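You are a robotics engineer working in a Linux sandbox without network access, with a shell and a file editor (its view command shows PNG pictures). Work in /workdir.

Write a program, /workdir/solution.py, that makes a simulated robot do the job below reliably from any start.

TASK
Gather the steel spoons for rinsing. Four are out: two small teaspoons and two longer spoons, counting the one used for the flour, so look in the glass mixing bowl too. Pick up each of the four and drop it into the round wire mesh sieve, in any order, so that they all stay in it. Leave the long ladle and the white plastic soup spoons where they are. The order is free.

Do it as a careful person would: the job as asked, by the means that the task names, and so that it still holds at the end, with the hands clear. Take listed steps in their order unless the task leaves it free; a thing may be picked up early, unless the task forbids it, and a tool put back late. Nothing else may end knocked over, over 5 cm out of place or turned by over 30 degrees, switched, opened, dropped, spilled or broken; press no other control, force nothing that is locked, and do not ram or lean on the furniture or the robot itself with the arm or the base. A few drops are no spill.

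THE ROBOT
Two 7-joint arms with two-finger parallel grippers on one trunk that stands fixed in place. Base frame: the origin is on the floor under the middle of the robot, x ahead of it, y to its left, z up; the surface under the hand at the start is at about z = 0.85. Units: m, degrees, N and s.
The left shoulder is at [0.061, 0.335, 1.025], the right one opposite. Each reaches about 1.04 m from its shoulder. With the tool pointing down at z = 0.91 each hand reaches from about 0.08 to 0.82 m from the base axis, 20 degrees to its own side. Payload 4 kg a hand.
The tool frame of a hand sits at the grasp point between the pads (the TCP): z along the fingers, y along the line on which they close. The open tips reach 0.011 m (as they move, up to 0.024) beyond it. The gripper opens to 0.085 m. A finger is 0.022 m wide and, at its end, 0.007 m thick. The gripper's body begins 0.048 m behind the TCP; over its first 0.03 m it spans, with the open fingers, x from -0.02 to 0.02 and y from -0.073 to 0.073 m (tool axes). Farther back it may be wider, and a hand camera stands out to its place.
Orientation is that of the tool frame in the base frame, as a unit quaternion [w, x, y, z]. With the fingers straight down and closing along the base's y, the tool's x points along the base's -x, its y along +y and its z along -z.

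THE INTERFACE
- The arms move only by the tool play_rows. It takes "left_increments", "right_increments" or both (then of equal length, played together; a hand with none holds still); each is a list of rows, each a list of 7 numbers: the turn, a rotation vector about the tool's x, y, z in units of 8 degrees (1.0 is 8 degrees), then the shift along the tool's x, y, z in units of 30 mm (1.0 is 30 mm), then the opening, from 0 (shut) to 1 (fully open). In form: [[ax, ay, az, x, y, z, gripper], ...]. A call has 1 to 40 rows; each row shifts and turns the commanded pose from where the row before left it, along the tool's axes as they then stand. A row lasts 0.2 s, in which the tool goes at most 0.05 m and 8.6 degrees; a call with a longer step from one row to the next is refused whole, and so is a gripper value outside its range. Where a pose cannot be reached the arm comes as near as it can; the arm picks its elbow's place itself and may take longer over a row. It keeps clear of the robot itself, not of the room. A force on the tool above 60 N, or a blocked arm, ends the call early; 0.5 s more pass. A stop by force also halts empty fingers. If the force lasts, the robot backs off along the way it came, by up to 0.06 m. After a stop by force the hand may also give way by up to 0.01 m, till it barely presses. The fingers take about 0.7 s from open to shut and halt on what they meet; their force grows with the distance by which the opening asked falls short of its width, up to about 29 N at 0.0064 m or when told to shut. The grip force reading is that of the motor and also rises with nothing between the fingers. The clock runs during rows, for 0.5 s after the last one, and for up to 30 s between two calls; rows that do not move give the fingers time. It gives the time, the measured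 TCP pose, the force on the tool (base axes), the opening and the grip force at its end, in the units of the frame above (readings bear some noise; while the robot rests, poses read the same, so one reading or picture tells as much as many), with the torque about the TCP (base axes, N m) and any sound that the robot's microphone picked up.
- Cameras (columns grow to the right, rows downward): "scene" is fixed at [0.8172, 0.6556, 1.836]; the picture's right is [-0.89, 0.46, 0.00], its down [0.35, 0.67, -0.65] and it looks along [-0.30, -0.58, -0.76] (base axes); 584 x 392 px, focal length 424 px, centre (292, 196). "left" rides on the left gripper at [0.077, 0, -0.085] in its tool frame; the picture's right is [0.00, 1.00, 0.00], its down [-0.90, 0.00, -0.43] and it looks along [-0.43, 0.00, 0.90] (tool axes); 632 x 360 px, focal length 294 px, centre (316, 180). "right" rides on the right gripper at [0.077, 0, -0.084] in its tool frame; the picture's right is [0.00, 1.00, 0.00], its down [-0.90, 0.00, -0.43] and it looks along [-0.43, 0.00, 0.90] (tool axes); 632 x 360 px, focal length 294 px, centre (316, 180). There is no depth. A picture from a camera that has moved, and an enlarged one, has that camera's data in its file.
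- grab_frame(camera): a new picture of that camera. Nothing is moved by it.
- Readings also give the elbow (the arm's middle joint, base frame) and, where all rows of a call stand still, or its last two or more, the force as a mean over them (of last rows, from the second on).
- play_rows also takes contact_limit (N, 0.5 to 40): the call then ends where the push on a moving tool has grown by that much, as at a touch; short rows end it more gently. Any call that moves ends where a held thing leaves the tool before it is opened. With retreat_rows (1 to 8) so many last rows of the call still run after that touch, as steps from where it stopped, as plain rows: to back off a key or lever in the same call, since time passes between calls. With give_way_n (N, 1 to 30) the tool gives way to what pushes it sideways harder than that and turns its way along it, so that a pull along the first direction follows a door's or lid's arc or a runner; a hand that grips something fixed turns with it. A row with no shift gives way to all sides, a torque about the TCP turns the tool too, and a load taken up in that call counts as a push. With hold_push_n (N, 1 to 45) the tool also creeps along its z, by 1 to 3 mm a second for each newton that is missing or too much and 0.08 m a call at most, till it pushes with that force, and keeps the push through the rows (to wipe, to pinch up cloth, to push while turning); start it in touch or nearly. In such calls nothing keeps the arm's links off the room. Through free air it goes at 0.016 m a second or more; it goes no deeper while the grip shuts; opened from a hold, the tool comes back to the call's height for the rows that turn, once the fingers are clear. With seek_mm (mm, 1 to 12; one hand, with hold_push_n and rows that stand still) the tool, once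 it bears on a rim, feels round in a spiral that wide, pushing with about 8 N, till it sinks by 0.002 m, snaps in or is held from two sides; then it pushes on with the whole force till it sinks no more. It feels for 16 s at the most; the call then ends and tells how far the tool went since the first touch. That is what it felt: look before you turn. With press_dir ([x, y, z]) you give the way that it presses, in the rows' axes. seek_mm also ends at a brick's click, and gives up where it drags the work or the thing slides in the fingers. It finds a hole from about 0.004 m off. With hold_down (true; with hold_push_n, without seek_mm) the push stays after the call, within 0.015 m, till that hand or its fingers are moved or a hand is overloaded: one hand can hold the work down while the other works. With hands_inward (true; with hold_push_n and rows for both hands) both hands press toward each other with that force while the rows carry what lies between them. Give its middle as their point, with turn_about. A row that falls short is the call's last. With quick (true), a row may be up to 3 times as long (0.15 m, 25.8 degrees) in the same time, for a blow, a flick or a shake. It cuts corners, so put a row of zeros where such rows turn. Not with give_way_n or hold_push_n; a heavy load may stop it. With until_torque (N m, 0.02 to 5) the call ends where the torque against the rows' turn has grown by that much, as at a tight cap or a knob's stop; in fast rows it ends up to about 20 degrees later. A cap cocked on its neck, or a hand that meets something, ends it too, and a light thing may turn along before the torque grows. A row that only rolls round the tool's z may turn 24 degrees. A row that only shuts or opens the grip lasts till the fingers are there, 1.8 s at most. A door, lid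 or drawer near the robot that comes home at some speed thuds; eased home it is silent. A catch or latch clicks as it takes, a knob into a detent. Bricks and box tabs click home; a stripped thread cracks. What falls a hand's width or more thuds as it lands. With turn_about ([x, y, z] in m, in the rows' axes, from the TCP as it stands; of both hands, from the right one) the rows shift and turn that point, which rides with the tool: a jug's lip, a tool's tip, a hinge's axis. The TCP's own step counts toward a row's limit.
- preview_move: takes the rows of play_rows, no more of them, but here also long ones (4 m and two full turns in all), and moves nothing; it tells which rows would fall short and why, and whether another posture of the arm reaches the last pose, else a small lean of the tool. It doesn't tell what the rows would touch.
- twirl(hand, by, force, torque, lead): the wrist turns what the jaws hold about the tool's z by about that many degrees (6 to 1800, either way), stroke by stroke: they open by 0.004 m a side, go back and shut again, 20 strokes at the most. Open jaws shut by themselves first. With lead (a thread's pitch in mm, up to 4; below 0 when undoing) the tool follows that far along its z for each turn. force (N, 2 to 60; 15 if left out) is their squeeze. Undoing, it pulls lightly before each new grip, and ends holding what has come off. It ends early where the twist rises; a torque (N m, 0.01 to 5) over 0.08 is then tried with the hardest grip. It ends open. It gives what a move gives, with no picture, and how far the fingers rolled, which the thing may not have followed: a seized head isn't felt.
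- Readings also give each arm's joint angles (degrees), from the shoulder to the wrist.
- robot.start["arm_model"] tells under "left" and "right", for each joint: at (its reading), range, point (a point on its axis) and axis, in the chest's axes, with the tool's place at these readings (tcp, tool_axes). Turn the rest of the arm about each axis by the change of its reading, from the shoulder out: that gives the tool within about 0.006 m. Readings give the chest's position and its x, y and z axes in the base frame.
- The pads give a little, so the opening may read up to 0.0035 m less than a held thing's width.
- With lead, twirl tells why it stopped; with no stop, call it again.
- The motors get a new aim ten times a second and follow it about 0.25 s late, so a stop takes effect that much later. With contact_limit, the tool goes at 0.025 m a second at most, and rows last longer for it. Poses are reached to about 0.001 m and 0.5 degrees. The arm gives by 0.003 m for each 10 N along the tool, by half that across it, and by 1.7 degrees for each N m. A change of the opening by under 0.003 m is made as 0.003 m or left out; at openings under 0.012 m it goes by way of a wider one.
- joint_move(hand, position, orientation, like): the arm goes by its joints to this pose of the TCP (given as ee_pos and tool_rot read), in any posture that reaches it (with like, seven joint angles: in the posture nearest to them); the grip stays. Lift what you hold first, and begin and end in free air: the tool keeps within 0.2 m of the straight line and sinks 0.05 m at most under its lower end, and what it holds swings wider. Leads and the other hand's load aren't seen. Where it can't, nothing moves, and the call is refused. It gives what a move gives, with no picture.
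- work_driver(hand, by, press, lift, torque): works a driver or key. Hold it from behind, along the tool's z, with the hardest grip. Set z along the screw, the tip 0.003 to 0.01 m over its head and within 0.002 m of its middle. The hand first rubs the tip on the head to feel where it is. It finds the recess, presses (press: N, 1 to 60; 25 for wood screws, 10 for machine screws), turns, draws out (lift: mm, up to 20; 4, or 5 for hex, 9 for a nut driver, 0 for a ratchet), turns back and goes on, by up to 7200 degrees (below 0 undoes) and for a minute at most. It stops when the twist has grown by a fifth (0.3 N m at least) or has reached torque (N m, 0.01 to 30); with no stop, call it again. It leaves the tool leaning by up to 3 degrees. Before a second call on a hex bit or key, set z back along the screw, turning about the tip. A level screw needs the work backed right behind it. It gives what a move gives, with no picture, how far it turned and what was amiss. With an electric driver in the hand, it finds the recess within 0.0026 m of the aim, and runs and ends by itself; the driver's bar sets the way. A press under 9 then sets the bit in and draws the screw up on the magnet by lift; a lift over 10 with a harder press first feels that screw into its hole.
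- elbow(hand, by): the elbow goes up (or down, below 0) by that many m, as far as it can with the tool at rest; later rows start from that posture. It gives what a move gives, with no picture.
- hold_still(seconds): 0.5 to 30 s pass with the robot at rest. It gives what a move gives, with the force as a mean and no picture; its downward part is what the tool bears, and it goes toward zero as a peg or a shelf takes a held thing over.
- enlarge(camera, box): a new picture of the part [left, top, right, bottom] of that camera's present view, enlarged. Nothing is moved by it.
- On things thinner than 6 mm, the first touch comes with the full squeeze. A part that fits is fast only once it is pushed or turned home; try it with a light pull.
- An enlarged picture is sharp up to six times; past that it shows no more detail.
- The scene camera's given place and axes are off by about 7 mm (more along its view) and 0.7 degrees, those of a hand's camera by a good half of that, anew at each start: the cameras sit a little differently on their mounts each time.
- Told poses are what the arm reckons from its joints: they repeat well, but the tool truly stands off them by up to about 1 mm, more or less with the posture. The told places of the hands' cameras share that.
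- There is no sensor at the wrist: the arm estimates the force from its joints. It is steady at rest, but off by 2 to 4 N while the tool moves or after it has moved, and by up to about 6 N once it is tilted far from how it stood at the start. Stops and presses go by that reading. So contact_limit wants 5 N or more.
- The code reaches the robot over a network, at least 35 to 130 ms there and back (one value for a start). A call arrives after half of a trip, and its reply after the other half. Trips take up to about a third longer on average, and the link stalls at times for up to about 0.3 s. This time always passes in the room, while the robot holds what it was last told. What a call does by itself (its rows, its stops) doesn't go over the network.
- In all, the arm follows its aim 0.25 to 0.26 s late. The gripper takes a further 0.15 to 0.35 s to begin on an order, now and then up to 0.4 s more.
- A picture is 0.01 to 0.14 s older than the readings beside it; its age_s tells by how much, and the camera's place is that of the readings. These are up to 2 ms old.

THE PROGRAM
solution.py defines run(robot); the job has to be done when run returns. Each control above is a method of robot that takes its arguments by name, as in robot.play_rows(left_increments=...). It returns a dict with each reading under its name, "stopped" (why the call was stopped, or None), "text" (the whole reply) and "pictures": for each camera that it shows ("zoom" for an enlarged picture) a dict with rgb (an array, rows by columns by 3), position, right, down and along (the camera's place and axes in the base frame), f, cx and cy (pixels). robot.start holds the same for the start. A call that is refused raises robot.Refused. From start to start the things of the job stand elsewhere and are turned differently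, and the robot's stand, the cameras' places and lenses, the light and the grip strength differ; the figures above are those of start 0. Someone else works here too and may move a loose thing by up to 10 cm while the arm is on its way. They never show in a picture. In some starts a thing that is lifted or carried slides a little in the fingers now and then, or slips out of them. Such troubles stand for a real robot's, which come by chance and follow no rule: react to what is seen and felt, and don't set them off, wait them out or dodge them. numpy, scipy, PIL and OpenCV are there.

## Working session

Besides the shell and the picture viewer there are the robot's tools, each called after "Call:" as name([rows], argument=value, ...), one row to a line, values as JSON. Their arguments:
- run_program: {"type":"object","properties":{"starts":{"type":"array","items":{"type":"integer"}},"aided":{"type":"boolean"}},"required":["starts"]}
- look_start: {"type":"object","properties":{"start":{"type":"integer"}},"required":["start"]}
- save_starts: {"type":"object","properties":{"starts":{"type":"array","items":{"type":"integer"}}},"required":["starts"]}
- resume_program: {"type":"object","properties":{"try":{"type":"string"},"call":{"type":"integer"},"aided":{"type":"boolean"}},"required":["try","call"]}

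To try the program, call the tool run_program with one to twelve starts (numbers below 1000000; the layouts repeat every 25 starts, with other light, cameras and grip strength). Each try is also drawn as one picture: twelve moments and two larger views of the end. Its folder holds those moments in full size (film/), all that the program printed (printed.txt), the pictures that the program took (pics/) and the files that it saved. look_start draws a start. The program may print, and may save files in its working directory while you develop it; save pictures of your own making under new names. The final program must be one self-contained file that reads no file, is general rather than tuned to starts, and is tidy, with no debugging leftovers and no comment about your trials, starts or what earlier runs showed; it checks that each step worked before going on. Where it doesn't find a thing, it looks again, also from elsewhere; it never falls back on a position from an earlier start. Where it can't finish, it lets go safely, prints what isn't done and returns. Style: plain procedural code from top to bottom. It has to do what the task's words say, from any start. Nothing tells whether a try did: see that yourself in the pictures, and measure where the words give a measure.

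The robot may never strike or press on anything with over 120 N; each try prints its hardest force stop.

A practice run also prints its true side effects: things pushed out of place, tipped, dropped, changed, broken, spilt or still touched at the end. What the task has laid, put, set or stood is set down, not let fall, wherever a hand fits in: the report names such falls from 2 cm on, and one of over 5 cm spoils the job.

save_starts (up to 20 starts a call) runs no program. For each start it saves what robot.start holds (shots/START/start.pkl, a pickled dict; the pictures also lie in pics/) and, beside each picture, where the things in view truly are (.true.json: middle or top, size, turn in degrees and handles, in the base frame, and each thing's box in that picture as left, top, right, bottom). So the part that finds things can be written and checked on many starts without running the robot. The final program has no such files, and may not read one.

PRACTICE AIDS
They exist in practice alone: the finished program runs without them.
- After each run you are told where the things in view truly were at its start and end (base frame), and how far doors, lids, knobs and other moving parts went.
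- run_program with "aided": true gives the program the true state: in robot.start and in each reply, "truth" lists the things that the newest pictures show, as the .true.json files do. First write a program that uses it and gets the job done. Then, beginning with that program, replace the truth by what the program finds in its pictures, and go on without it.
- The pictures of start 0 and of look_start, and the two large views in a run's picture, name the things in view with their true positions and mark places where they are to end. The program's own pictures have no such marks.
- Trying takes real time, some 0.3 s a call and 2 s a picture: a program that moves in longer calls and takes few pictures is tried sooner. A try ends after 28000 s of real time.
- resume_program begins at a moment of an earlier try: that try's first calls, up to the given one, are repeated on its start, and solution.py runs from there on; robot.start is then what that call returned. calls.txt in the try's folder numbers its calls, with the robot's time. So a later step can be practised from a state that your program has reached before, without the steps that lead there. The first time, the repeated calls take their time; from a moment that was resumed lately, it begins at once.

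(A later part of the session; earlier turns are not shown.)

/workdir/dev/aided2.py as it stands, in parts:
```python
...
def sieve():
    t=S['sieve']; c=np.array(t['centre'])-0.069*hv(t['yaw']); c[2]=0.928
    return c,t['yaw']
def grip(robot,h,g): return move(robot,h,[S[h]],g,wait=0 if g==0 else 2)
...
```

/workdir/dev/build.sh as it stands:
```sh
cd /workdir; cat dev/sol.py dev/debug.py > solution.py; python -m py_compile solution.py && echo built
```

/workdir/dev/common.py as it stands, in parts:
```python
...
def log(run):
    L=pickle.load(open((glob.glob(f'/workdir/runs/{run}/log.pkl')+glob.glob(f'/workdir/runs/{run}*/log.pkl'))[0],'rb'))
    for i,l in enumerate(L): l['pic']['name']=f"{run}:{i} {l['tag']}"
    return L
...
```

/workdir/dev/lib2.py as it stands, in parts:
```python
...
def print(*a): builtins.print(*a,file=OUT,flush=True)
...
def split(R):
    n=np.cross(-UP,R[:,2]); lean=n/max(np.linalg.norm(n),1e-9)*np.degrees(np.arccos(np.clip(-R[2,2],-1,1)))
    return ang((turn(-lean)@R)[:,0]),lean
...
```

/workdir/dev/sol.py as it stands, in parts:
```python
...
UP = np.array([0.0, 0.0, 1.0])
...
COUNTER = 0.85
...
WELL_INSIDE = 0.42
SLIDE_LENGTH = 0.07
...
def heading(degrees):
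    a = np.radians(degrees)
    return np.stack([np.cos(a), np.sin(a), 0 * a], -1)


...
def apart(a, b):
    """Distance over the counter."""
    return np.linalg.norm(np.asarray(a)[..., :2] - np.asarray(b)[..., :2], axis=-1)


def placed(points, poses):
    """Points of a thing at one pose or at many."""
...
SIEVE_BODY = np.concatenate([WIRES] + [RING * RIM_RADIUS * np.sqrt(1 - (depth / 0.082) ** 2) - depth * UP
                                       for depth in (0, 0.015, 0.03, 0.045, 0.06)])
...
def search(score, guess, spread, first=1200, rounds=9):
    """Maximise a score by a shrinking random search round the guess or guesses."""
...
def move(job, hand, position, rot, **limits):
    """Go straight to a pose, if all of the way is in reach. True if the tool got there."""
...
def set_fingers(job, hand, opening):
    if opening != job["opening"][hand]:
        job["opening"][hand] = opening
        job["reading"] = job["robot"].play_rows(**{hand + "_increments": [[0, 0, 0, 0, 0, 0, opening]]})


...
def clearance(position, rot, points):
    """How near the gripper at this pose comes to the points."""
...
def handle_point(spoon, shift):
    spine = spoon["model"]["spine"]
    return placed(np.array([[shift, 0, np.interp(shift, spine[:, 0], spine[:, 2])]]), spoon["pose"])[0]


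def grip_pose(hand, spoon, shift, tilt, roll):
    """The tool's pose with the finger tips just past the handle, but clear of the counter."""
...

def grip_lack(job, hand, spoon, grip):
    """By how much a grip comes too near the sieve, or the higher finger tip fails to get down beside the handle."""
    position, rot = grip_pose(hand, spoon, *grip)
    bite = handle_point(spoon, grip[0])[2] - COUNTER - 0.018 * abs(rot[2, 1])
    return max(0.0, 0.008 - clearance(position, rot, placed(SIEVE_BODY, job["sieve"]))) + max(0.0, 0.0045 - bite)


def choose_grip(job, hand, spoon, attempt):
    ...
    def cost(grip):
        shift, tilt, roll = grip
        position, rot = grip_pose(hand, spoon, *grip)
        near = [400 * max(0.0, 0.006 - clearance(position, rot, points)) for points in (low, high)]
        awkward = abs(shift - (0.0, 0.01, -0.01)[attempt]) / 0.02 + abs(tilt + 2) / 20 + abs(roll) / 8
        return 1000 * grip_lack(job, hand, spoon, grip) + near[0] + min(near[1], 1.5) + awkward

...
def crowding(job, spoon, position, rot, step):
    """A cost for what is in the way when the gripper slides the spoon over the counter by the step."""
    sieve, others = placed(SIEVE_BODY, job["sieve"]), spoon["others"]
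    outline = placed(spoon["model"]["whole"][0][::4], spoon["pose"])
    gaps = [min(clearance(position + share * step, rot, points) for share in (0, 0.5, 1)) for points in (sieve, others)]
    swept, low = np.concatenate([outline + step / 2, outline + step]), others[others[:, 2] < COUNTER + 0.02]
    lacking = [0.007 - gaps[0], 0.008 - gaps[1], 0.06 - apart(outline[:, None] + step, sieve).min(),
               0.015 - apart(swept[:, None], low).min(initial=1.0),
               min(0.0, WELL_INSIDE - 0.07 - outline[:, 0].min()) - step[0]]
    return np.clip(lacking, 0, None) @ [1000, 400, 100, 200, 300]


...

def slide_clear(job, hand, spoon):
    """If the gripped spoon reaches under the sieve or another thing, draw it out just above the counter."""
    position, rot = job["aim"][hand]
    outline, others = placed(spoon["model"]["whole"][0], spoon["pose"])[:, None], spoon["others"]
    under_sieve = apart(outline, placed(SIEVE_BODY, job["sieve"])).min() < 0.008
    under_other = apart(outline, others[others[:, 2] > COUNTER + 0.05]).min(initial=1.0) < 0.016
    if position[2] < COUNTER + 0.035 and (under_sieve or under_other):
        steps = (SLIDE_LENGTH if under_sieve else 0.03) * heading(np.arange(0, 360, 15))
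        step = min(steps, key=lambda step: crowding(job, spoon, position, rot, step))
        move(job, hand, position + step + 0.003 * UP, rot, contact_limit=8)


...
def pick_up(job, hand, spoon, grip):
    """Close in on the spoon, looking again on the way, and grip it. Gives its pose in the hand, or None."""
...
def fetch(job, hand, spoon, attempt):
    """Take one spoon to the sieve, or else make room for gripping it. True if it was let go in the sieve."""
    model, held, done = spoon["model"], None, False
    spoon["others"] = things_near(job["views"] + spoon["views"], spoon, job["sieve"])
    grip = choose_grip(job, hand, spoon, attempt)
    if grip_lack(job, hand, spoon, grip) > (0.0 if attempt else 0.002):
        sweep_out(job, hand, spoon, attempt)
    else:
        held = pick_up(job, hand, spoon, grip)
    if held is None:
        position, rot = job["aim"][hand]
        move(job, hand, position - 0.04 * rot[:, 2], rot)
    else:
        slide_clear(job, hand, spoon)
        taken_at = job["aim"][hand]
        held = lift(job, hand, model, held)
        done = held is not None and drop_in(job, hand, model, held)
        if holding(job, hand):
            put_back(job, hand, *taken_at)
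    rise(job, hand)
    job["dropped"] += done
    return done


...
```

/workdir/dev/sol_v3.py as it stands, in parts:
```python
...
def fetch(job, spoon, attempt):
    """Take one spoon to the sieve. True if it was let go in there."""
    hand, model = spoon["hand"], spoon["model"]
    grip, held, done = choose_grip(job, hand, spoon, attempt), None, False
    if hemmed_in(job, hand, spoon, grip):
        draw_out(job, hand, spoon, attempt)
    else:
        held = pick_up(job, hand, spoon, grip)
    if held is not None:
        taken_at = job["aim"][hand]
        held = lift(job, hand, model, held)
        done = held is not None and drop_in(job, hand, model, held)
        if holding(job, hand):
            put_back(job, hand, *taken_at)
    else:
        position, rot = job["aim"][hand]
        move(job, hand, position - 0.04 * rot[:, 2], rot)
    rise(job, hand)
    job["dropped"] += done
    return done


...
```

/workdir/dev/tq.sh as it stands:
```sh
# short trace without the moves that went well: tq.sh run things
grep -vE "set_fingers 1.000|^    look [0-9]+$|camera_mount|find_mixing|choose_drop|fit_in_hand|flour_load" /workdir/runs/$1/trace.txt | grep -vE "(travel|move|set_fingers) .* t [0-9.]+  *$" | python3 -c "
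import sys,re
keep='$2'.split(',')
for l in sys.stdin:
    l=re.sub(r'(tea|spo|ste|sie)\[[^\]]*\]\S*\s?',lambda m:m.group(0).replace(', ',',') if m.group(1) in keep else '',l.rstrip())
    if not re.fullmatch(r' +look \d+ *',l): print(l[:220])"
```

```bash
cd /workdir; for r in runs/023_*; do echo $r; grep -E "choose_grip" $r/trace.txt | tr -d '\n' | sed 's/  = choose_grip//g'; echo; awk '/> slide_clear/{getline; printf "%s ", ($2=="move")?"SLIDE":"-"} END{print ""}' $r/trace.txt; grep -E "FAIL|= fetch False" $r/trace.txt | cut -c1-200; done
```

```text
runs/023_start100
 (0.000, 0, 0) (0.010, 0, 0) (0.000, -5, 0) (0.000, 0, 0) (0.010, 0, 0) (0.000, 17, 0)
- SLIDE - - - 
  = fetch False
    l move [0.3552 -0.2046 1.0784] -106 w 0.0 t 171.8  FAIL at [0.4127 0.3356 1.0345] stopped in row 4 (left hand): the held thing left the tool; the commanded pose is now the measured one [-1, 8, 3, 
  = fetch False
runs/023_start102
 (0.000, 0, 0) (-0.020, 20, 0) (0.000, 0, 0) (0.000, 17, 0)
SLIDE - SLIDE - 
  = follow [0.4274 0.0153 0.9298 269.8 -4.9] 0.26 FAIL
runs/023_start105
 (0.000, 0, 0) (0.000, 0, 0) (0.000, -10, 0) (0.000, 17, 0)
- - SLIDE - 
runs/023_start108
 (0.000, 0, -10) (0.000, 0, 15) (0.010, 5, 0) (0.000, 0, 0) (0.000, 17, 0)
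SLIDE - - SLIDE - 
    l move [0.3930 0.1808 0.9337] 180 w 0.0 t 153.1  FAIL at [0.3928 0.1810 0.9339] stopped in row 3 (left hand): the held thing left the tool; the commanded pose is now the measured one [-41, 35, -77
  = fetch False
runs/023_start114
 (0.000, -15, 0) (0.000, 0, 5) (0.000, 0, 0) (0.010, 0, 0) (0.000, 17, 0)
SLIDE - SLIDE - 
  = follow [0.3101 -0.0459 0.9328 276.8 -6.4] 0.32 FAIL
  = fetch False
runs/023_start117
 (0.000, 0, -10) (0.000, 0, 15) (0.000, 0, 0) (0.010, 0, 0) (0.000, 17, 0)
SLIDE - - - - 
    l move [0.3153 0.0013 1.0696] 40 w 0.0 t 156.6 thud FAIL at [0.3157 0.0013 1.0696] stopped in row 34 (left hand): the held thing left the tool; the commanded pose is now the measured one [55, 25, 
  = fetch False
    l move [0.3722 0.3260 0.9318] -136 w 0.0 t 188.4  FAIL at [0.3721 0.3266 0.9321] stopped in row 3 (left hand): the held thing left the tool; the commanded pose is now the measured one [5, 9, 6, 12
  = fetch False
runs/023_start119
 (0.000, 5, 0) (0.000, 0, 0) (0.000, -5, 0) (0.000, 17, 0)
SLIDE SLIDE - - 
runs/023_start121
 (0.000, 0, 0) (0.000, 0, 0) (0.000, 0, 0) (0.000, 17, 0)
SLIDE SLIDE - - 
```

```bash
cd /workdir; for r in 023_start100 023_start114; do echo == $r; sh dev/tq.sh $r tea,spo | grep -B9 -A3 "fetch False" | cut -c1-170 | head -34; done; echo; for r in 023_start102 023_start114; do sh dev/tq.sh $r sie | grep -B3 -A8 "follow.*FAIL" | cut -c1-170; done
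```

```text
== 023_start100
  = outside_sieve (<teaspoon [0.5699 0.1091 0.8593 180.4 0.0] 0.99>)
  = look_over <teaspoon [0.5699 0.1091 0.8593 180.4 0.0] 0.99>
  = choose_grip (0.000, 0, 0)
> pick_up
    look 11 tea[0.297,0.18,0.857]-177/0 tea[0.58,0.11,0.857]0/0 spo[0.416,0.386,0.859]-74/0 
  = refit <teaspoon [0.5703 0.1096 0.8593 180.1 0.0] 0.98>
    look 12 tea[0.297,0.18,0.857]-177/0 tea[0.513,0.062,0.857]-2/18 spo[0.416,0.386,0.859]-74/0 
  = refit None
  = pick_up None
  = fetch False
> look_over
    look 13 tea[0.297,0.18,0.857]-177/0 tea[0.499,0.053,0.857]0/13 spo[0.416,0.386,0.859]-74/0 
  = outside_sieve (<teaspoon [0.4907 0.0521 0.8593 181.5 0.0] 0.97>)
--
> slide_clear
  = slide_clear None
> lift
    look 32 tea[0.377,-0.193,0.89]-168/35 tea[0.364,-0.219,0.893]94/43 spo[0.423,0.386,0.914]-74/4 
    look 33 tea[0.377,-0.193,0.89]-168/35 tea[0.364,-0.219,0.893]94/43 spo[0.423,0.386,1.009]-75/8 
  = lift [0.0000 0.0000 -0.0140 0.0 0.0]
> lower_into_sieve
    l move [0.3552 -0.2046 1.0784] -106 w 0.0 t 171.8  FAIL at [0.4127 0.3356 1.0345] stopped in row 4 (left hand): the held thing left the tool; the commanded pose is no
  = lower_into_sieve False
  = fetch False
> look_over
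    look 34 tea[0.377,-0.193,0.89]-168/35 tea[0.364,-0.219,0.893]94/43 spo[0.42,0.375,0.859]-107/14 
  = outside_sieve (<long spoon [0.4210 0.3857 0.8628 74.4 0.0] 0.98>)
== 023_start114
  = outside_sieve (<long spoon [0.3801 0.3151 0.8628 334.3 0.0] 0.96>)
  = look_over <long spoon [0.3801 0.3151 0.8628 334.3 0.0] 0.96>
  = choose_grip (0.000, 0, 0)
> pick_up
    look 31 tea[0.32,-0.061,0.889]157/41 tea[0.344,-0.045,0.899]-176/41 spo[0.372,0.319,0.859]154/0 
  = refit <long spoon [0.3806 0.3157 0.8628 334.3 0.0] 0.84>
    look 32 tea[0.32,-0.061,0.889]157/41 tea[0.344,-0.045,0.899]-176/41 spo[0.36,0.382,0.859]154/17 
  = refit None
  = pick_up None
  = fetch False
> look_over
    look 33 tea[0.32,-0.061,0.889]157/41 tea[0.344,-0.045,0.899]-176/41 spo[0.357,0.379,0.859]154/14 
  = outside_sieve (<long spoon [0.3666 0.3745 0.8628 335.1 0.0] 0.97>)

  = fetch True
> look_over
    look 18 sie[0.43,-0.05,0.896]-90/0 
  = follow [0.4274 0.0153 0.9298 269.8 -4.9] 0.26 FAIL
> refind_sieve
    look 19 sie[0.43,-0.05,0.896]-90/0 
    look 20 sie[0.43,-0.05,0.896]-90/0 
  = find_sieve [0.4308 0.0108 0.9291 270.2 -6.8]
  = refind_sieve True
  = outside_sieve (<long spoon [0.4356 0.3651 0.8628 40.6 0.0] 0.99>, <teaspoon [0.4276 0.1711 0.8593 181.0 0.0] 0.96>)
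  = look_over <teaspoon [0.4276 0.1711 0.8593 181.0 0.0] 0.96>
  = choose_grip (-0.020, 20, 0)
    look 15 sie[0.316,-0.107,0.896]-84/0 
  = follow [0.3093 -0.0450 0.9328 276.9 -6.4] 0.64
    look 16 sie[0.316,-0.107,0.896]-84/0 
  = follow [0.3101 -0.0459 0.9328 276.8 -6.4] 0.32 FAIL
  = lower_into_sieve False
> refind_sieve
    look 17 sie[0.316,-0.107,0.896]-84/0 
    look 18 sie[0.316,-0.107,0.896]-84/0 
  = find_sieve [0.3094 -0.0456 0.9289 276.6 -7.0]
  = refind_sieve True
> lower_into_sieve
    look 19 sie[0.316,-0.107,0.896]-84/0 
```

```bash
cd /workdir; python3 - <<'E'
import glob,re,collections
st=collections.defaultdict(lambda:[0,0,[]])
for f in sorted(glob.glob('runs/*/trace.txt')):
    L=open(f).read().split('\n'); g=None
    for l in L:
        m=re.search(r'= choose_grip \(([-\d.]+), (-?\d+), (-?\d+)\)',l)
        if m: g=(float(m[1]),int(m[2]),int(m[3])); got=False; slip=False; forced=False
        if g and '= pick_up [' in l: got=True
        if g and 'FORCED' in l: forced=True
        if g and 'held thing left' in l: slip=True
        if g and '= fetch' in l:
            if got and not forced:
                k='standing' if g[1]==17 else 'roll%d'%abs(g[2])
                st[k][0]+=1; st[k][1]+=slip
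                if slip: st[k][2].append(f.split('/')[1])
            g=None
for k,v in sorted(st.items()): print(k,v)
E
```

```text
roll0 [87, 10, ['009_start24', '012_start67', '012_start67', '012_start67', '012_start72', '012_start73', '012_start73', '013_start78', '023_start100', '023_start117']]
roll10 [2, 0, []]
roll15 [6, 4, ['009_start2', '012_start59', '023_start108', '023_start117']]
roll20 [1, 0, []]
roll5 [1, 0, []]
standing [21, 0, []]
```

```bash
cd /workdir; python3 - <<'E'
import glob,re,collections
st=collections.defaultdict(lambda:[0,0,[]])
for f in sorted(glob.glob('runs/*/trace.txt')):
    L=open(f).read().split('\n'); g=None; kind=None
    for l in L:
        m=re.search(r'= look_(over|in_bowl) <(\w+)',l)
        if m: kind=m[2]
        m=re.search(r'= choose_grip \(([-\d.]+), (-?\d+), (-?\d+)\)',l)
        if m: g=(float(m[1]),int(m[2]),int(m[3])); got=False; slip=False; forced=False; stage=''
        m=re.search(r'= pick_up \[(\S+) (\S+) (\S+)',l)
        if g and m: got=True; d=round(24+1000*float(m[3]))
        if l.startswith('> '): stage=l[2:6]
        if g and 'FORCED' in l: forced=True
        if g and 'held thing left' in l: slip=stage+re.search(r'row (\d+)',l)[1]
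        if g and '= fetch' in l:
            if got and not forced:
                k=(kind,d)
                st[k][0]+=1; st[k][1]+=bool(slip)
                if slip: st[k][2].append(f.split('/')[1][9:]+':'+slip)
            g=None
for k,v in sorted(st.items()): print(k,v)
E
```

```text
('flour', 6) [2, 0, []]
('flour', 7) [1, 0, []]
('flour', 10) [25, 1, ['24:lift3']]
('long', 8) [2, 0, []]
('long', 9) [3, 0, []]
('long', 10) [22, 3, ['73:lift2', '100:lowe4', '117:lift3']]
('long', 11) [5, 0, []]
('teaspoon', -10) [1, 0, []]
('teaspoon', -2) [1, 0, []]
('teaspoon', -1) [1, 1, ['78:lowe9']]
('teaspoon', 2) [2, 0, []]
('teaspoon', 3) [6, 4, ['2:lift2', '59:lift3', '108:lift3', '117:lowe34']]
('teaspoon', 4) [1, 0, []]
('teaspoon', 5) [3, 0, []]
('teaspoon', 6) [1, 0, []]
('teaspoon', 7) [2, 0, []]
('teaspoon', 8) [40, 5, ['67:lift1', '67:lift2', '67:lift3', '72:lift3', '73:lift2']]
```

```bash
cd /workdir; cp dev/sol.py dev/sol_v4.py; python3 - <<'E'
s=open('dev/sol.py').read()
def rep(a,b):
    global s
    assert s.count(a)==1,(s.count(a),a)
    s=s.replace(a,b)
rep('''        awkward = abs(shift - (0.0, 0.01, -0.01)[attempt]) / 0.02 + abs(tilt + 2) / 20 + abs(roll) / 8
''','''        awkward = abs(shift - (0.0, -0.01, 0.01)[attempt]) / 0.02 + abs(tilt + 2) / 20 + abs(roll) / 6
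''')
rep('''    lacking = [0.007 - gaps[0], 0.008 - gaps[1], 0.06 - apart(outline[:, None] + step, sieve).min(),
               0.015 - apart(swept[:, None], low).min(initial=1.0),
               min(0.0, WELL_INSIDE - 0.07 - outline[:, 0].min()) - step[0]]
    return np.clip(lacking, 0, None) @ [1000, 400, 100, 200, 300]
''','''    away = apart(outline[:, None] + step, sieve).min()
    lacking = [0.007 - gaps[0], 0.008 - gaps[1], 0.06 - away, 0.1 - away,
               0.015 - apart(swept[:, None], low).min(initial=1.0),
               min(0.0, WELL_INSIDE - 0.07 - outline[:, 0].min()) - step[0]]
    return np.clip(lacking, 0, None) @ [1000, 400, 70, 30, 200, 300]
''')
rep('''def slide_clear(job, hand, spoon):
    """If the gripped spoon reaches under the sieve or another thing, draw it out just above the counter."""
    position, rot = job["aim"][hand]
    outline, others = placed(spoon["model"]["whole"][0], spoon["pose"])[:, None], spoon["others"]
    under_sieve = apart(outline, placed(SIEVE_BODY, job["sieve"])).min() < 0.008
    under_other = apart(outline, others[others[:, 2] > COUNTER + 0.05]).min(initial=1.0) < 0.016
    if position[2] < COUNTER + 0.035 and (under_sieve or under_other):
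        steps = (SLIDE_LENGTH if under_sieve else 0.03) * heading(np.arange(0, 360, 15))
        step = min(steps, key=lambda step: crowding(job, spoon, position, rot, step))
        move(job, hand, position + step + 0.003 * UP, rot, contact_limit=8)
''','''def slide_clear(job, hand, spoon, cramped):
    """Draw the gripped spoon along the counter if the hand is cramped or something hangs over the spoon."""
    position, rot = job["aim"][hand]
    outline, others = placed(spoon["model"]["whole"][0], spoon["pose"])[:, None], spoon["others"]
    under_sieve = apart(outline, placed(SIEVE_BODY, job["sieve"])).min() < 0.008
    under_other = apart(outline, others[others[:, 2] > COUNTER + 0.05]).min(initial=1.0) < 0.016
    length = max(SLIDE_LENGTH * under_sieve, 0.045 * cramped, 0.03 * under_other)
    if length and position[2] < COUNTER + 0.035:
        steps = length * heading(np.arange(0, 360, 15))
        step = min(steps, key=lambda step: crowding(job, spoon, position, rot, step))
        move(job, hand, position + step + 0.003 * UP, rot, contact_limit=8)
''')
rep('''        held = pick_up(job, hand, spoon, grip)
    if held is None:
        position, rot = job["aim"][hand]
        move(job, hand, position - 0.04 * rot[:, 2], rot)
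    else:
        slide_clear(job, hand, spoon)
        taken_at''','''        held = pick_up(job, hand, spoon, grip)
    if held is not None:
        shallow = abs(grip[2]) > 10 and attempt < 2
        slide_clear(job, hand, spoon, shallow)
        if shallow:
            set_fingers(job, hand, 0.27)
            held = None
    if held is None:
        position, rot = job["aim"][hand]
        move(job, hand, position - 0.04 * rot[:, 2], rot)
    else:
        taken_at''')
rep('''    """Take one spoon to the sieve, or else make room for gripping it. True if it was let go in the sieve."""
''','''    """Take one spoon to the sieve. True if it was let go in there.

    A spoon that cannot be gripped where it lies, or only by the very tips of the fingers, is
    moved to where there is more room and left for the next attempt.
    """
''')
open('dev/sol.py','w').write(s)
E
cat dev/t52.py | head -40; grep -n "" runs/023_start117/calls.txt | sed -n 60,75p | cut -c1-120
```

```text
from data import *
from sol import *
import sys
for run in sys.argv[1:]:
  for d in sorted(glob.glob(f'/workdir/runs/{run}*')):
    L=log(os.path.basename(d)); row=[]; views=[]
    for i,l in enumerate(L):
        if l['tag']=='survey':
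            views=(views if i and L[i-1]['tag']=='survey' else [])+[V(l)]
            S=([tpose(t) for t in l['truth'] if t['name']=='sieve'] or [S if i else None])[0]
        if l['tag']=='look_over' and i+2<len(L) and L[i+1]['tag'] in('pick_up','sweep_out') and len(row)<6:
            v=V(l); f=distinct([s for s in spot_lying(v) if s['mark']>.6]); s=min(f,key=lambda s:apart(s['pose'],L[i+1]['pose'][0]))
            job=dict(sieve=S,views=views); s['others']=things_near(views+[v],s,S); g=choose_grip(job,l['hand'],s,0); P=grip_pose(l['hand'],s,*g); O=s['others']
            row.append(f"{i}:{g} over{1e3*apart(placed(s['model']['whole'][0],s['pose'])[:,None],O[O[:,2]>.9]).min(initial=1):.0f} lack{1e3*grip_lack(job,l['hand'],s,g):.1f}")
    print(d[-2:],'; '.join(row))
60:60 137.1 s play_rows
61:61 137.1 s preview_move
62:62 141.2 s play_rows
63:63 141.3 s grab_frame
64:64 141.6 s preview_move
65:65 142.5 s play_rows
66:66 142.6 s grab_frame
67:67 142.9 s preview_move
68:68 144.7 s play_rows
69:69 145.9 s play_rows
70:70 146.0 s preview_move
71:71 147.2 s play_rows
72:72 147.3 s grab_frame
73:73 147.5 s preview_move
74:74 148.7 s play_rows
75:75 148.8 s grab_frame
```

```bash
cd /workdir; python3 - <<'E'
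s=open('dev/sol.py').read()
def rep(a,b):
    global s
    assert s.count(a)==1,(s.count(a),a)
    s=s.replace(a,b)
rep('''def grip_lack(job, hand, spoon, grip):
    """By how much a grip comes too near the sieve, or the higher finger tip fails to get down beside the handle."""
    position, rot = grip_pose(hand, spoon, *grip)
    bite = handle_point(spoon, grip[0])[2] - COUNTER - 0.018 * abs(rot[2, 1])
    return max(0.0, 0.008 - clearance(position, rot, placed(SIEVE_BODY, job["sieve"]))) + max(0.0, 0.0045 - bite)
''','''def bite(spoon, shift, rot):
    """How far the higher of the finger tips can get down beside the handle."""
    return handle_point(spoon, shift)[2] - COUNTER - 0.018 * abs(rot[2, 1])


def grip_lack(job, hand, spoon, grip):
    """By how much a grip comes too near the sieve or falls short of the least bite that holds at all."""
    position, rot = grip_pose(hand, spoon, *grip)
    return (max(0.0, 0.008 - clearance(position, rot, placed(SIEVE_BODY, job["sieve"])))
            + max(0.0, 0.0045 - bite(spoon, grip[0], rot)))
''')
rep('''        shallow = abs(grip[2]) > 10 and attempt < 2
''','''        shallow = attempt < 2 and bite(spoon, grip[0], job["aim"][hand][1]) < 0.0065
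''')
open('dev/sol.py','w').write(s)
E
cd dev; python3 t52.py 023 2>&1 | cut -c1-260; cd ..; sh dev/build.sh
```

```text
00 10:(0.0, 0, 0) over14 lack0.0; 13:(0.0, 0, 0) over42 lack0.0; 21:(0.0, -5, 0) over13 lack0.0; 29:(0.0, 0, 0) over64 lack0.0; 34:(0.0, 0, 0) over56 lack0.0
02 10:(0.0, 0, 0) over13 lack0.0; 28:(0.0, 0, 0) over13 lack0.0
05 10:(0.0, 0, 0) over17 lack0.0; 18:(0.0, 0, 0) over26 lack0.0; 26:(0.0, -10, 0) over14 lack0.0
08 10:(0.0, 0, 0) over16 lack0.0; 18:(-0.02, 25, 0) over56 lack0.0; 21:(0.0, 5, 0) over17 lack0.0; 29:(0.0, 0, 0) over13 lack0.0
14 10:(0.0, -15, 0) over13 lack0.0; 22:(0.0, 0, 5) over43 lack0.0; 30:(0.0, 0, 0) over15 lack0.0; 33:(0.0, 0, 0) over13 lack0.0
17 10:(0.0, 0, 0) over16 lack0.0; 18:(-0.01, 25, 0) over58 lack0.1; 24:(0.0, 0, 0) over63 lack0.0; 27:(0.0, 0, 0) over60 lack0.0
19 10:(0.0, 5, 0) over13 lack0.0; 18:(0.0, 0, 0) over13 lack0.0; 26:(0.0, -5, 0) over37 lack0.0
21 10:(0.0, 0, 0) over15 lack0.0; 18:(0.0, 0, 0) over13 lack0.0; 26:(0.0, 0, 0) over60 lack0.0
built
```

Call:
run_program(starts=[133,142,127,134], aided=true)

```text
start 133: the program ran to its end; ended at 341 s after 209 calls; force stops 0; side effects: none; picture: runs/024_start133/film.png
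truly, at the start (base frame, m): teaspoon middle [0.34, 0.17, 0.857], turned 0.0 degrees; sieve middle [0.33, -0.05, 0.896], turned -90.0 degrees; teaspoon middle [0.53, 0.11, 0.857], turned 0.0 degrees; spoon middle [0.224, 0.394, 0.859], turned 62.0 degrees; steel tablespoon middle [0.768, -0.217, 0.905], turned -152.0 degrees; spice box lid middle [0.545, 0.26, 0.857], turned -90.0 degrees; kitchen scale tare button middle [0.482, 0.451, 0.869], slid to -0.0 (shut 0.0, open 0.002); ladle middle [0.5, -0.15, 0.894], turned -86.0 degrees; chopped green chilli bowl middle [0.595, -0.045, 0.868], turned -90.0 degrees; chopped onion bowl middle [0.6, 0.05, 0.868], turned -90.0 degrees; chopped coriander bowl middle [0.605, -0.14, 0.868], turned -90.0 degrees
truly, at the end (base frame, m): teaspoon middle [0.342, 0.026, 0.89], turned -142.0 degrees; sieve middle [0.329, -0.051, 0.896], turned -90.0 degrees; teaspoon middle [0.357, -0.017, 0.9], turned 147.0 degrees; spoon middle [0.344, -0.025, 0.906], turned 138.0 degrees; steel tablespoon middle [0.267, 0.003, 0.923], turned -169.0 degrees; measuring jug middle [0.615, -0.365, 0.922], turned -125.0 degrees; ladle middle [0.5, -0.15, 0.894], turned -86.0 degrees; glass mixing bowl middle [0.803, -0.181, 0.89], turned -90.0 degrees; chopped coriander bowl middle [0.605, -0.14, 0.868], turned -90.0 degrees; skimmer middle [0.831, -0.57, 1.237], turned -175.0 degrees; chopped green chilli bowl middle [0.595, -0.045, 0.868], turned -90.0 degrees; used soup spoon middle [0.829, -0.017, 0.869], turned 24.0 degrees; steel kadai pan middle [0.645, -0.69, 1.036], turned -65.0 degrees; chopped onion bowl middle [0.6, 0.05, 0.868], turned -90.0 degrees; turner middle [0.83, -0.67, 1.246], turned 180.0 degrees; big burner pan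 support middle [0.645, -0.69, 0.964], turned -90.0 degrees
truly, parts that move: kitchen scale tare button slides from 0 (shut) to 2 (open) mm: -0 at the start, -0 to -0 on the way, -0 at the end; big burner knob turns from 0 (shut) to 170 (open) degrees: 0 at the start, 0 to 0 on the way, 0 at the end; top brown cabinet drawer slides from 0 (shut) to 575 (open) mm: 0 at the start, 0 to 0 on the way, 0 at the end; second brown cabinet drawer slides from 0 (shut) to 575 (open) mm: 0 at the start, 0 to 0 on the way, 0 at the end
All four spoons were dropped into the sieve, and none is left outside it.

start 142: the program ran to its end; ended at 331 s after 212 calls; force stops 0; side effects: none; picture: runs/024_start142/film.png
truly, at the start (base frame, m): teaspoon middle [0.34, 0.17, 0.857], turned 0.0 degrees; sieve middle [0.33, -0.05, 0.896], turned -90.0 degrees; teaspoon middle [0.53, 0.11, 0.857], turned 0.0 degrees; spoon middle [0.318, 0.333, 0.859], turned 45.0 degrees; steel tablespoon middle [0.768, -0.217, 0.905], turned -152.0 degrees; chopped green chilli bowl middle [0.595, -0.045, 0.868], turned -90.0 degrees; ladle middle [0.5, -0.15, 0.894], turned -86.0 degrees; chopped coriander bowl middle [0.605, -0.14, 0.868], turned -90.0 degrees; chopped onion bowl middle [0.6, 0.05, 0.868], turned -90.0 degrees; spice box lid middle [0.545, 0.26, 0.857], turned -90.0 degrees; kitchen scale tare button middle [0.482, 0.45, 0.869], slid to -0.0 (shut 0.0, open 0.002); measuring jug middle [0.615, -0.365, 0.922], turned -125.0 degrees; soup spoon middle [0.785, 0.05, 0.869], turned 104.0 degrees; glass mixing bowl middle [0.802, -0.181, 0.89], turned -90.0 degrees
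truly, at the end (base frame, m): teaspoon middle [0.341, 0.026, 0.89], turned -141.0 degrees; sieve middle [0.33, -0.051, 0.896], turned -88.0 degrees; teaspoon middle [0.353, -0.027, 0.898], turned 165.0 degrees; spoon middle [0.35, -0.028, 0.907], turned 148.0 degrees; steel tablespoon middle [0.275, 0.007, 0.919], turned -177.0 degrees; measuring jug middle [0.615, -0.365, 0.922], turned -125.0 degrees; glass mixing bowl middle [0.802, -0.181, 0.89], turned -90.0 degrees; ladle middle [0.5, -0.15, 0.894], turned -86.0 degrees; chopped coriander bowl middle [0.605, -0.14, 0.868], turned -90.0 degrees; skimmer middle [0.831, -0.57, 1.237], turned -175.0 degrees; chopped green chilli bowl middle [0.595, -0.045, 0.868], turned -90.0 degrees; used soup spoon middle [0.829, -0.017, 0.869], turned 24.0 degrees; steel kadai pan middle [0.645, -0.69, 1.036], turned -65.0 degrees; turner middle [0.83, -0.67, 1.246], turned 180.0 degrees; big burner pan support middle [0.645, -0.69, 0.964], turned -90.0 degrees; small steel plate middle [0.802, 0.024, 0.86], turned -90.0 degrees
truly, parts that move: kitchen scale tare button slides from 0 (shut) to 2 (open) mm: -0 at the start, -0 to -0 on the way, -0 at the end; big burner knob turns from 0 (shut) to 170 (open) degrees: 0 at the start, 0 to 0 on the way, 0 at the end
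All four spoons were dropped into the sieve, and none is left outside it.

start 127: the program ran to its end; ended at 313 s after 193 calls; force stops 0; side effects: none; picture: runs/024_start127/film.png
truly, at the start (base frame, m): teaspoon middle [0.44, 0.17, 0.857], turned 0.0 degrees; sieve middle [0.43, -0.05, 0.896], turned -90.0 degrees; teaspoon middle [0.63, 0.11, 0.857], turned 0.0 degrees; spoon middle [0.433, 0.358, 0.859], turned -140.0 degrees; steel tablespoon middle [0.868, -0.217, 0.905], turned -152.0 degrees; ladle middle [0.6, -0.15, 0.894], turned -86.0 degrees; chopped green chilli bowl middle [0.695, -0.045, 0.868], turned -90.0 degrees
truly, at the end (base frame, m): teaspoon middle [0.441, 0.035, 0.892], turned -160.0 degrees; sieve middle [0.428, -0.05, 0.896], turned -90.0 degrees; teaspoon middle [0.456, -0.014, 0.897], turned 179.0 degrees; spoon middle [0.465, -0.007, 0.909], turned -179.0 degrees; steel tablespoon middle [0.367, -0.002, 0.92], turned -161.0 degrees; measuring jug middle [0.715, -0.365, 0.922], turned -125.0 degrees; glass mixing bowl middle [0.903, -0.181, 0.89], turned -90.0 degrees; ladle middle [0.6, -0.15, 0.894], turned -86.0 degrees; chopped coriander bowl middle [0.705, -0.14, 0.868], turned -90.0 degrees; skimmer middle [0.931, -0.57, 1.237], turned -175.0 degrees; chopped green chilli bowl middle [0.695, -0.045, 0.868], turned -90.0 degrees; used soup spoon middle [0.929, -0.017, 0.869], turned 24.0 degrees; chopped onion bowl middle [0.7, 0.05, 0.868], turned -90.0 degrees; small steel plate middle [0.902, 0.024, 0.86], turned -90.0 degrees; steel kadai pan middle [0.745, -0.69, 1.036], turned -65.0 degrees; soup spoon middle [0.885, 0.05, 0.869], turned 104.0 degrees
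truly, parts that move: big burner knob turns from 0 (shut) to 170 (open) degrees: 0 at the start, 0 to 0 on the way, 0 at the end; kitchen scale tare button slides from 0 (shut) to 2 (open) mm: -0 at the start, -0 to -0 on the way, -0 at the end
All four spoons were dropped into the sieve, and none is left outside it.

start 134: the program ran to its end; ended at 425 s after 270 calls; force stops 0; side effects: none; picture: runs/024_start134/film.png
truly, at the start (base frame, m): teaspoon middle [0.34, 0.12, 0.857], turned 0.0 degrees; sieve middle [0.33, -0.1, 0.896], turned -90.0 degrees; teaspoon middle [0.53, 0.06, 0.857], turned 0.0 degrees; spoon middle [0.293, 0.338, 0.859], turned 71.0 degrees; steel tablespoon middle [0.768, -0.267, 0.905], turned -152.0 degrees; spice box lid middle [0.545, 0.21, 0.857], turned -90.0 degrees; kitchen scale tare button middle [0.482, 0.4, 0.869], slid to -0.0 (shut 0.0, open 0.002); ladle middle [0.5, -0.2, 0.894], turned -86.0 degrees; chopped green chilli bowl middle [0.595, -0.095, 0.868], turned -90.0 degrees; chopped onion bowl middle [0.6, 0.0, 0.868], turned -90.0 degrees; chopped coriander bowl middle [0.605, -0.19, 0.868], turned -90.0 degrees; cumin seed cup middle [0.703, 0.224, 0.868], turned -90.0 degrees; coriander powder cup middle [0.722, 0.163, 0.868], turned -90.0 degrees; kitchen scale middle [0.565, 0.46, 0.859], turned -87.0 degrees; top brown cabinet drawer middle [0.471, 0.3, 0.728], slid to 0.0 (shut 0.0, open 0.575); mustard seed cup middle [0.746, 0.271, 0.868], turned -90.0 degrees
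truly, at the end (base frame, m): teaspoon middle [0.337, -0.021, 0.891], turned -148.0 degrees; sieve middle [0.328, -0.1, 0.896], turned -90.0 degrees; teaspoon middle [0.349, -0.054, 0.893], turned 179.0 degrees; spoon middle [0.359, -0.083, 0.92], turned 118.0 degrees; steel tablespoon middle [0.262, -0.058, 0.922], turned -166.0 degrees; measuring jug middle [0.615, -0.415, 0.922], turned -125.0 degrees; ladle middle [0.5, -0.2, 0.894], turned -86.0 degrees; glass mixing bowl middle [0.802, -0.231, 0.89], turned -90.0 degrees; chopped coriander bowl middle [0.605, -0.19, 0.868], turned -90.0 degrees; skimmer middle [0.831, -0.62, 1.237], turned -175.0 degrees; chopped green chilli bowl middle [0.595, -0.095, 0.868], turned -90.0 degrees; used soup spoon middle [0.829, -0.067, 0.869], turned 24.0 degrees; steel kadai pan middle [0.645, -0.74, 1.036], turned -65.0 degrees; turner middle [0.83, -0.72, 1.246], turned 180.0 degrees; chopped onion bowl middle [0.601, -0.001, 0.868], turned -92.0 degrees; big burner pan support middle [0.645, -0.74, 0.964], turned -90.0 degrees
truly, parts that move: kitchen scale tare button slides from 0 (shut) to 2 (open) mm: -0 at the start, -0 to -0 on the way, -0 at the end; top brown cabinet drawer slides from 0 (shut) to 575 (open) mm: 0 at the start, 0 to 0 on the way, 0 at the end; big burner knob turns from 0 (shut) to 170 (open) degrees: 0 at the start, 0 to 0 on the way, 0 at the end
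All four spoons were dropped into the sieve, and none is left outside it.
```

```bash
cd /workdir; cat > dev/sum.sh <<'E'
for r in /workdir/runs/$1*; do echo "== $(basename $r)"; awk '/= look_(over|in_bowl) </{k=substr($3,2,3)} /choose_grip/{printf "%s%s%s%s ",k,$3,$4,$5} /> sweep_out/{printf "SWEEP "} /= pick_up \[/{printf "d%.0f ", 24+1000*$5} /= pick_up None/{printf "nopick "} /> slide_clear/{getline; if($2=="move") printf "SLIDE%s ", ($0 ~ /FAIL/)?"!":""} /held thing left/{printf "SLIP "} /FORCED/{printf "FORCED "} /> refind_sieve/{printf "refind "} /> survey/{printf "| survey "} /> put_back/{printf "PUTBACK "} /> tip_off/{printf "tip "} /= fetch/{printf "%s; ", ($3=="True")?"ok":"no"} END{print ""}' $r/trace.txt; grep -E "FAIL at" $r/trace.txt | grep -v "held thing" | cut -c1-210; done
E
sh dev/sum.sh 024
```

```text
== 024_start127
| survey tea(0.000,0,0) nopick no; tea(-0.010,5,0) d6 SLIDE ok; tea(0.010,-25,0) d-1 ok; lon(0.000,0,0) d10 ok; flo(0.000,17,0) d10 ok; | survey 
== 024_start133
| survey tea(0.000,0,-5) d6 SLIDE ok; refind tea(-0.020,25,0) d-4 ok; lon(0.000,0,0) d9 SLIDE SLIP no; lon(-0.010,-15,0) d10 SLIDE ok; flo(0.000,17,0) d10 ok; | survey 
== 024_start134
| survey tea(0.000,5,0) d7 SLIDE ok; tea(-0.020,20,0) d-2 SLIP no; tea(-0.010,10,0) d4 SLIP no; tea(0.000,5,0) d7 SLIDE ok; lon(0.000,-10,0) d10 SLIDE SLIP no; flo(0.000,17,0) d10 ok; | survey lon(0.000,5,0) d10 ok; | survey 
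== 024_start142
| survey tea(0.000,-5,-5) d5 SLIDE ok; tea(-0.010,25,0) d-0 ok; lon(0.000,0,0) d10 ok; flo(0.000,17,0) d10 tip refind ok; | survey 
```

```bash
cd /workdir; sh dev/tq.sh 024_start134 tea,spo | sed -n 32,100p | cut -c1-190; python3 - <<'E'
import sys; sys.path.insert(0,'/workdir/dev')
from common import *
L=log('024_start134'); last=None
for i,l in enumerate(L):
    for t in l['truth']:
        if 'onion' in t['name']:
            k=(t['centre'],round(t['yaw']))
            if k!=last: print(i,l['tag'],k); last=k
E
```

```text
> look_over
    look 18 tea[0.34,0.12,0.857]0/0 tea[0.361,-0.049,0.897]172/38 spo[0.293,0.338,0.859]71/0 
  = follow [0.3303 -0.0375 0.9298 270.4 -7.1] 0.70
  = outside_sieve (<teaspoon [0.3328 0.1198 0.8593 179.9 0.0] 0.98>, <long spoon [0.2895 0.3287 0.8628 250.9 0.0] 0.91>)
  = look_over <teaspoon [0.3328 0.1198 0.8593 179.9 0.0] 0.98>
  = choose_grip (-0.020, 20, 0)
> pick_up
    look 19 tea[0.34,0.12,0.857]0/0 tea[0.361,-0.049,0.897]172/38 spo[0.293,0.338,0.859]71/0 
  = refit <teaspoon [0.3328 0.1196 0.8593 180.5 0.0] 0.99>
    look 20 tea[0.34,0.12,0.857]0/0 tea[0.361,-0.049,0.897]172/38 spo[0.293,0.338,0.859]71/0 
  = refit <teaspoon [0.3330 0.1196 0.8593 180.4 0.0] 0.78>
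  = pick_up [0.0175 0.0000 -0.0261 0.0 -20.0]
> slide_clear
  = slide_clear None
> lift
    l move [0.4252 0.1198 0.9316] -180 w 0.0 t 138.8  FAIL at [0.4251 0.1203 0.9321] stopped in row 3 (left hand): the held thing left the tool; the commanded pose is now the measured one [2
  = lift None
  = fetch False
> look_over
    look 21 tea[0.365,0.119,0.857]0/0 tea[0.361,-0.049,0.897]172/38 spo[0.293,0.338,0.859]71/0 
  = follow [0.3305 -0.0396 0.9298 270.1 -7.1] 0.68
  = outside_sieve (<teaspoon [0.3584 0.1185 0.8593 180.7 0.0] 0.98>, <long spoon [0.2895 0.3286 0.8628 251.5 0.0] 0.98>)
  = look_over <teaspoon [0.3584 0.1185 0.8593 180.7 0.0] 0.98>
  = choose_grip (-0.010, 10, 0)
> pick_up
    look 22 tea[0.365,0.119,0.857]0/0 tea[0.361,-0.049,0.897]172/38 spo[0.293,0.338,0.859]71/0 
  = refit <teaspoon [0.3579 0.1189 0.8593 180.9 0.0] 0.93>
    look 23 tea[0.365,0.119,0.857]0/0 tea[0.361,-0.049,0.897]172/38 spo[0.293,0.338,0.859]71/0 
  = refit <teaspoon [0.3583 0.1190 0.8593 181.1 0.0] 0.84>
  = pick_up [0.0095 0.0000 -0.0197 0.0 -10.0]
> slide_clear
  = slide_clear None
> lift
    l move [0.4235 0.1193 0.9317] -179 w 0.0 t 154.5  FAIL at [0.4230 0.1193 0.9320] stopped in row 2 (left hand): the held thing left the tool; the commanded pose is now the measured one [2
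  = lift None
  = fetch False
> look_over
    look 24 tea[0.385,0.119,0.857]2/0 tea[0.361,-0.049,0.897]172/38 spo[0.293,0.338,0.859]71/0 
  = follow [0.3307 -0.0399 0.9298 270.4 -7.1] 0.93
  = outside_sieve (<teaspoon [0.3783 0.1179 0.8593 182.6 0.0] 0.99>, <long spoon [0.2897 0.3282 0.8628 250.7 0.0] 0.91>)
  = look_over <teaspoon [0.3783 0.1179 0.8593 182.6 0.0] 0.99>
  = choose_grip (0.000, 5, 0)
> pick_up
    look 25 tea[0.385,0.119,0.857]2/0 tea[0.361,-0.049,0.897]172/38 spo[0.293,0.338,0.859]71/0 
  = refit <teaspoon [0.3780 0.1188 0.8593 182.4 0.0] 0.92>
    look 26 tea[0.385,0.119,0.857]2/0 tea[0.361,-0.049,0.897]172/38 spo[0.293,0.338,0.859]71/0 
  = refit <teaspoon [0.3783 0.1181 0.8593 182.1 0.0] 0.93>
  = pick_up [0.0000 0.0000 -0.0171 0.0 -5.0]
> slide_clear
  = slide_clear None
> lift
    look 27 tea[0.427,0.149,0.916]2/0 tea[0.361,-0.049,0.897]172/38 spo[0.293,0.338,0.859]71/0 
    look 28 tea[0.427,0.149,1.011]2/0 tea[0.361,-0.049,0.897]172/38 spo[0.293,0.338,0.859]71/0 
  = lift [0.0000 0.0000 -0.0171 0.0 -5.0]
> lower_into_sieve
    look 29 tea[0.321,-0.046,1.046]-144/35 tea[0.361,-0.049,0.897]172/38 spo[0.293,0.338,0.859]71/0 
  = follow [0.3288 -0.0386 0.9298 269.7 -7.1] 0.88
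    look 30 tea[0.344,-0.027,0.995]-144/35 tea[0.361,-0.049,0.897]172/38 spo[0.293,0.338,0.859]71/0 
  = follow [0.3291 -0.0377 0.9298 270.1 -7.1] 0.85
    look 31 tea[0.352,-0.02,0.93]-144/35 tea[0.361,-0.049,0.897]172/38 spo[0.293,0.338,0.859]71/0 
  = follow [0.3295 -0.0376 0.9298 269.6 -7.1] 0.87
  = lower_into_sieve True
  = fetch True
> look_over
    look 32 tea[0.339,-0.024,0.891]-150/32 tea[0.349,-0.054,0.893]179/41 spo[0.293,0.338,0.859]71/0 
  = outside_sieve (<long spoon [0.2899 0.3293 0.8628 251.7 0.0] 0.94>)
  = look_over <long spoon [0.2899 0.3293 0.8628 251.7 0.0] 0.94>
  = choose_grip (0.000, -10, 0)
> pick_up
0 survey ([0.6, 0.0, 0.868], -90)
13 lift ([0.601, -0.001, 0.868], -92)
```

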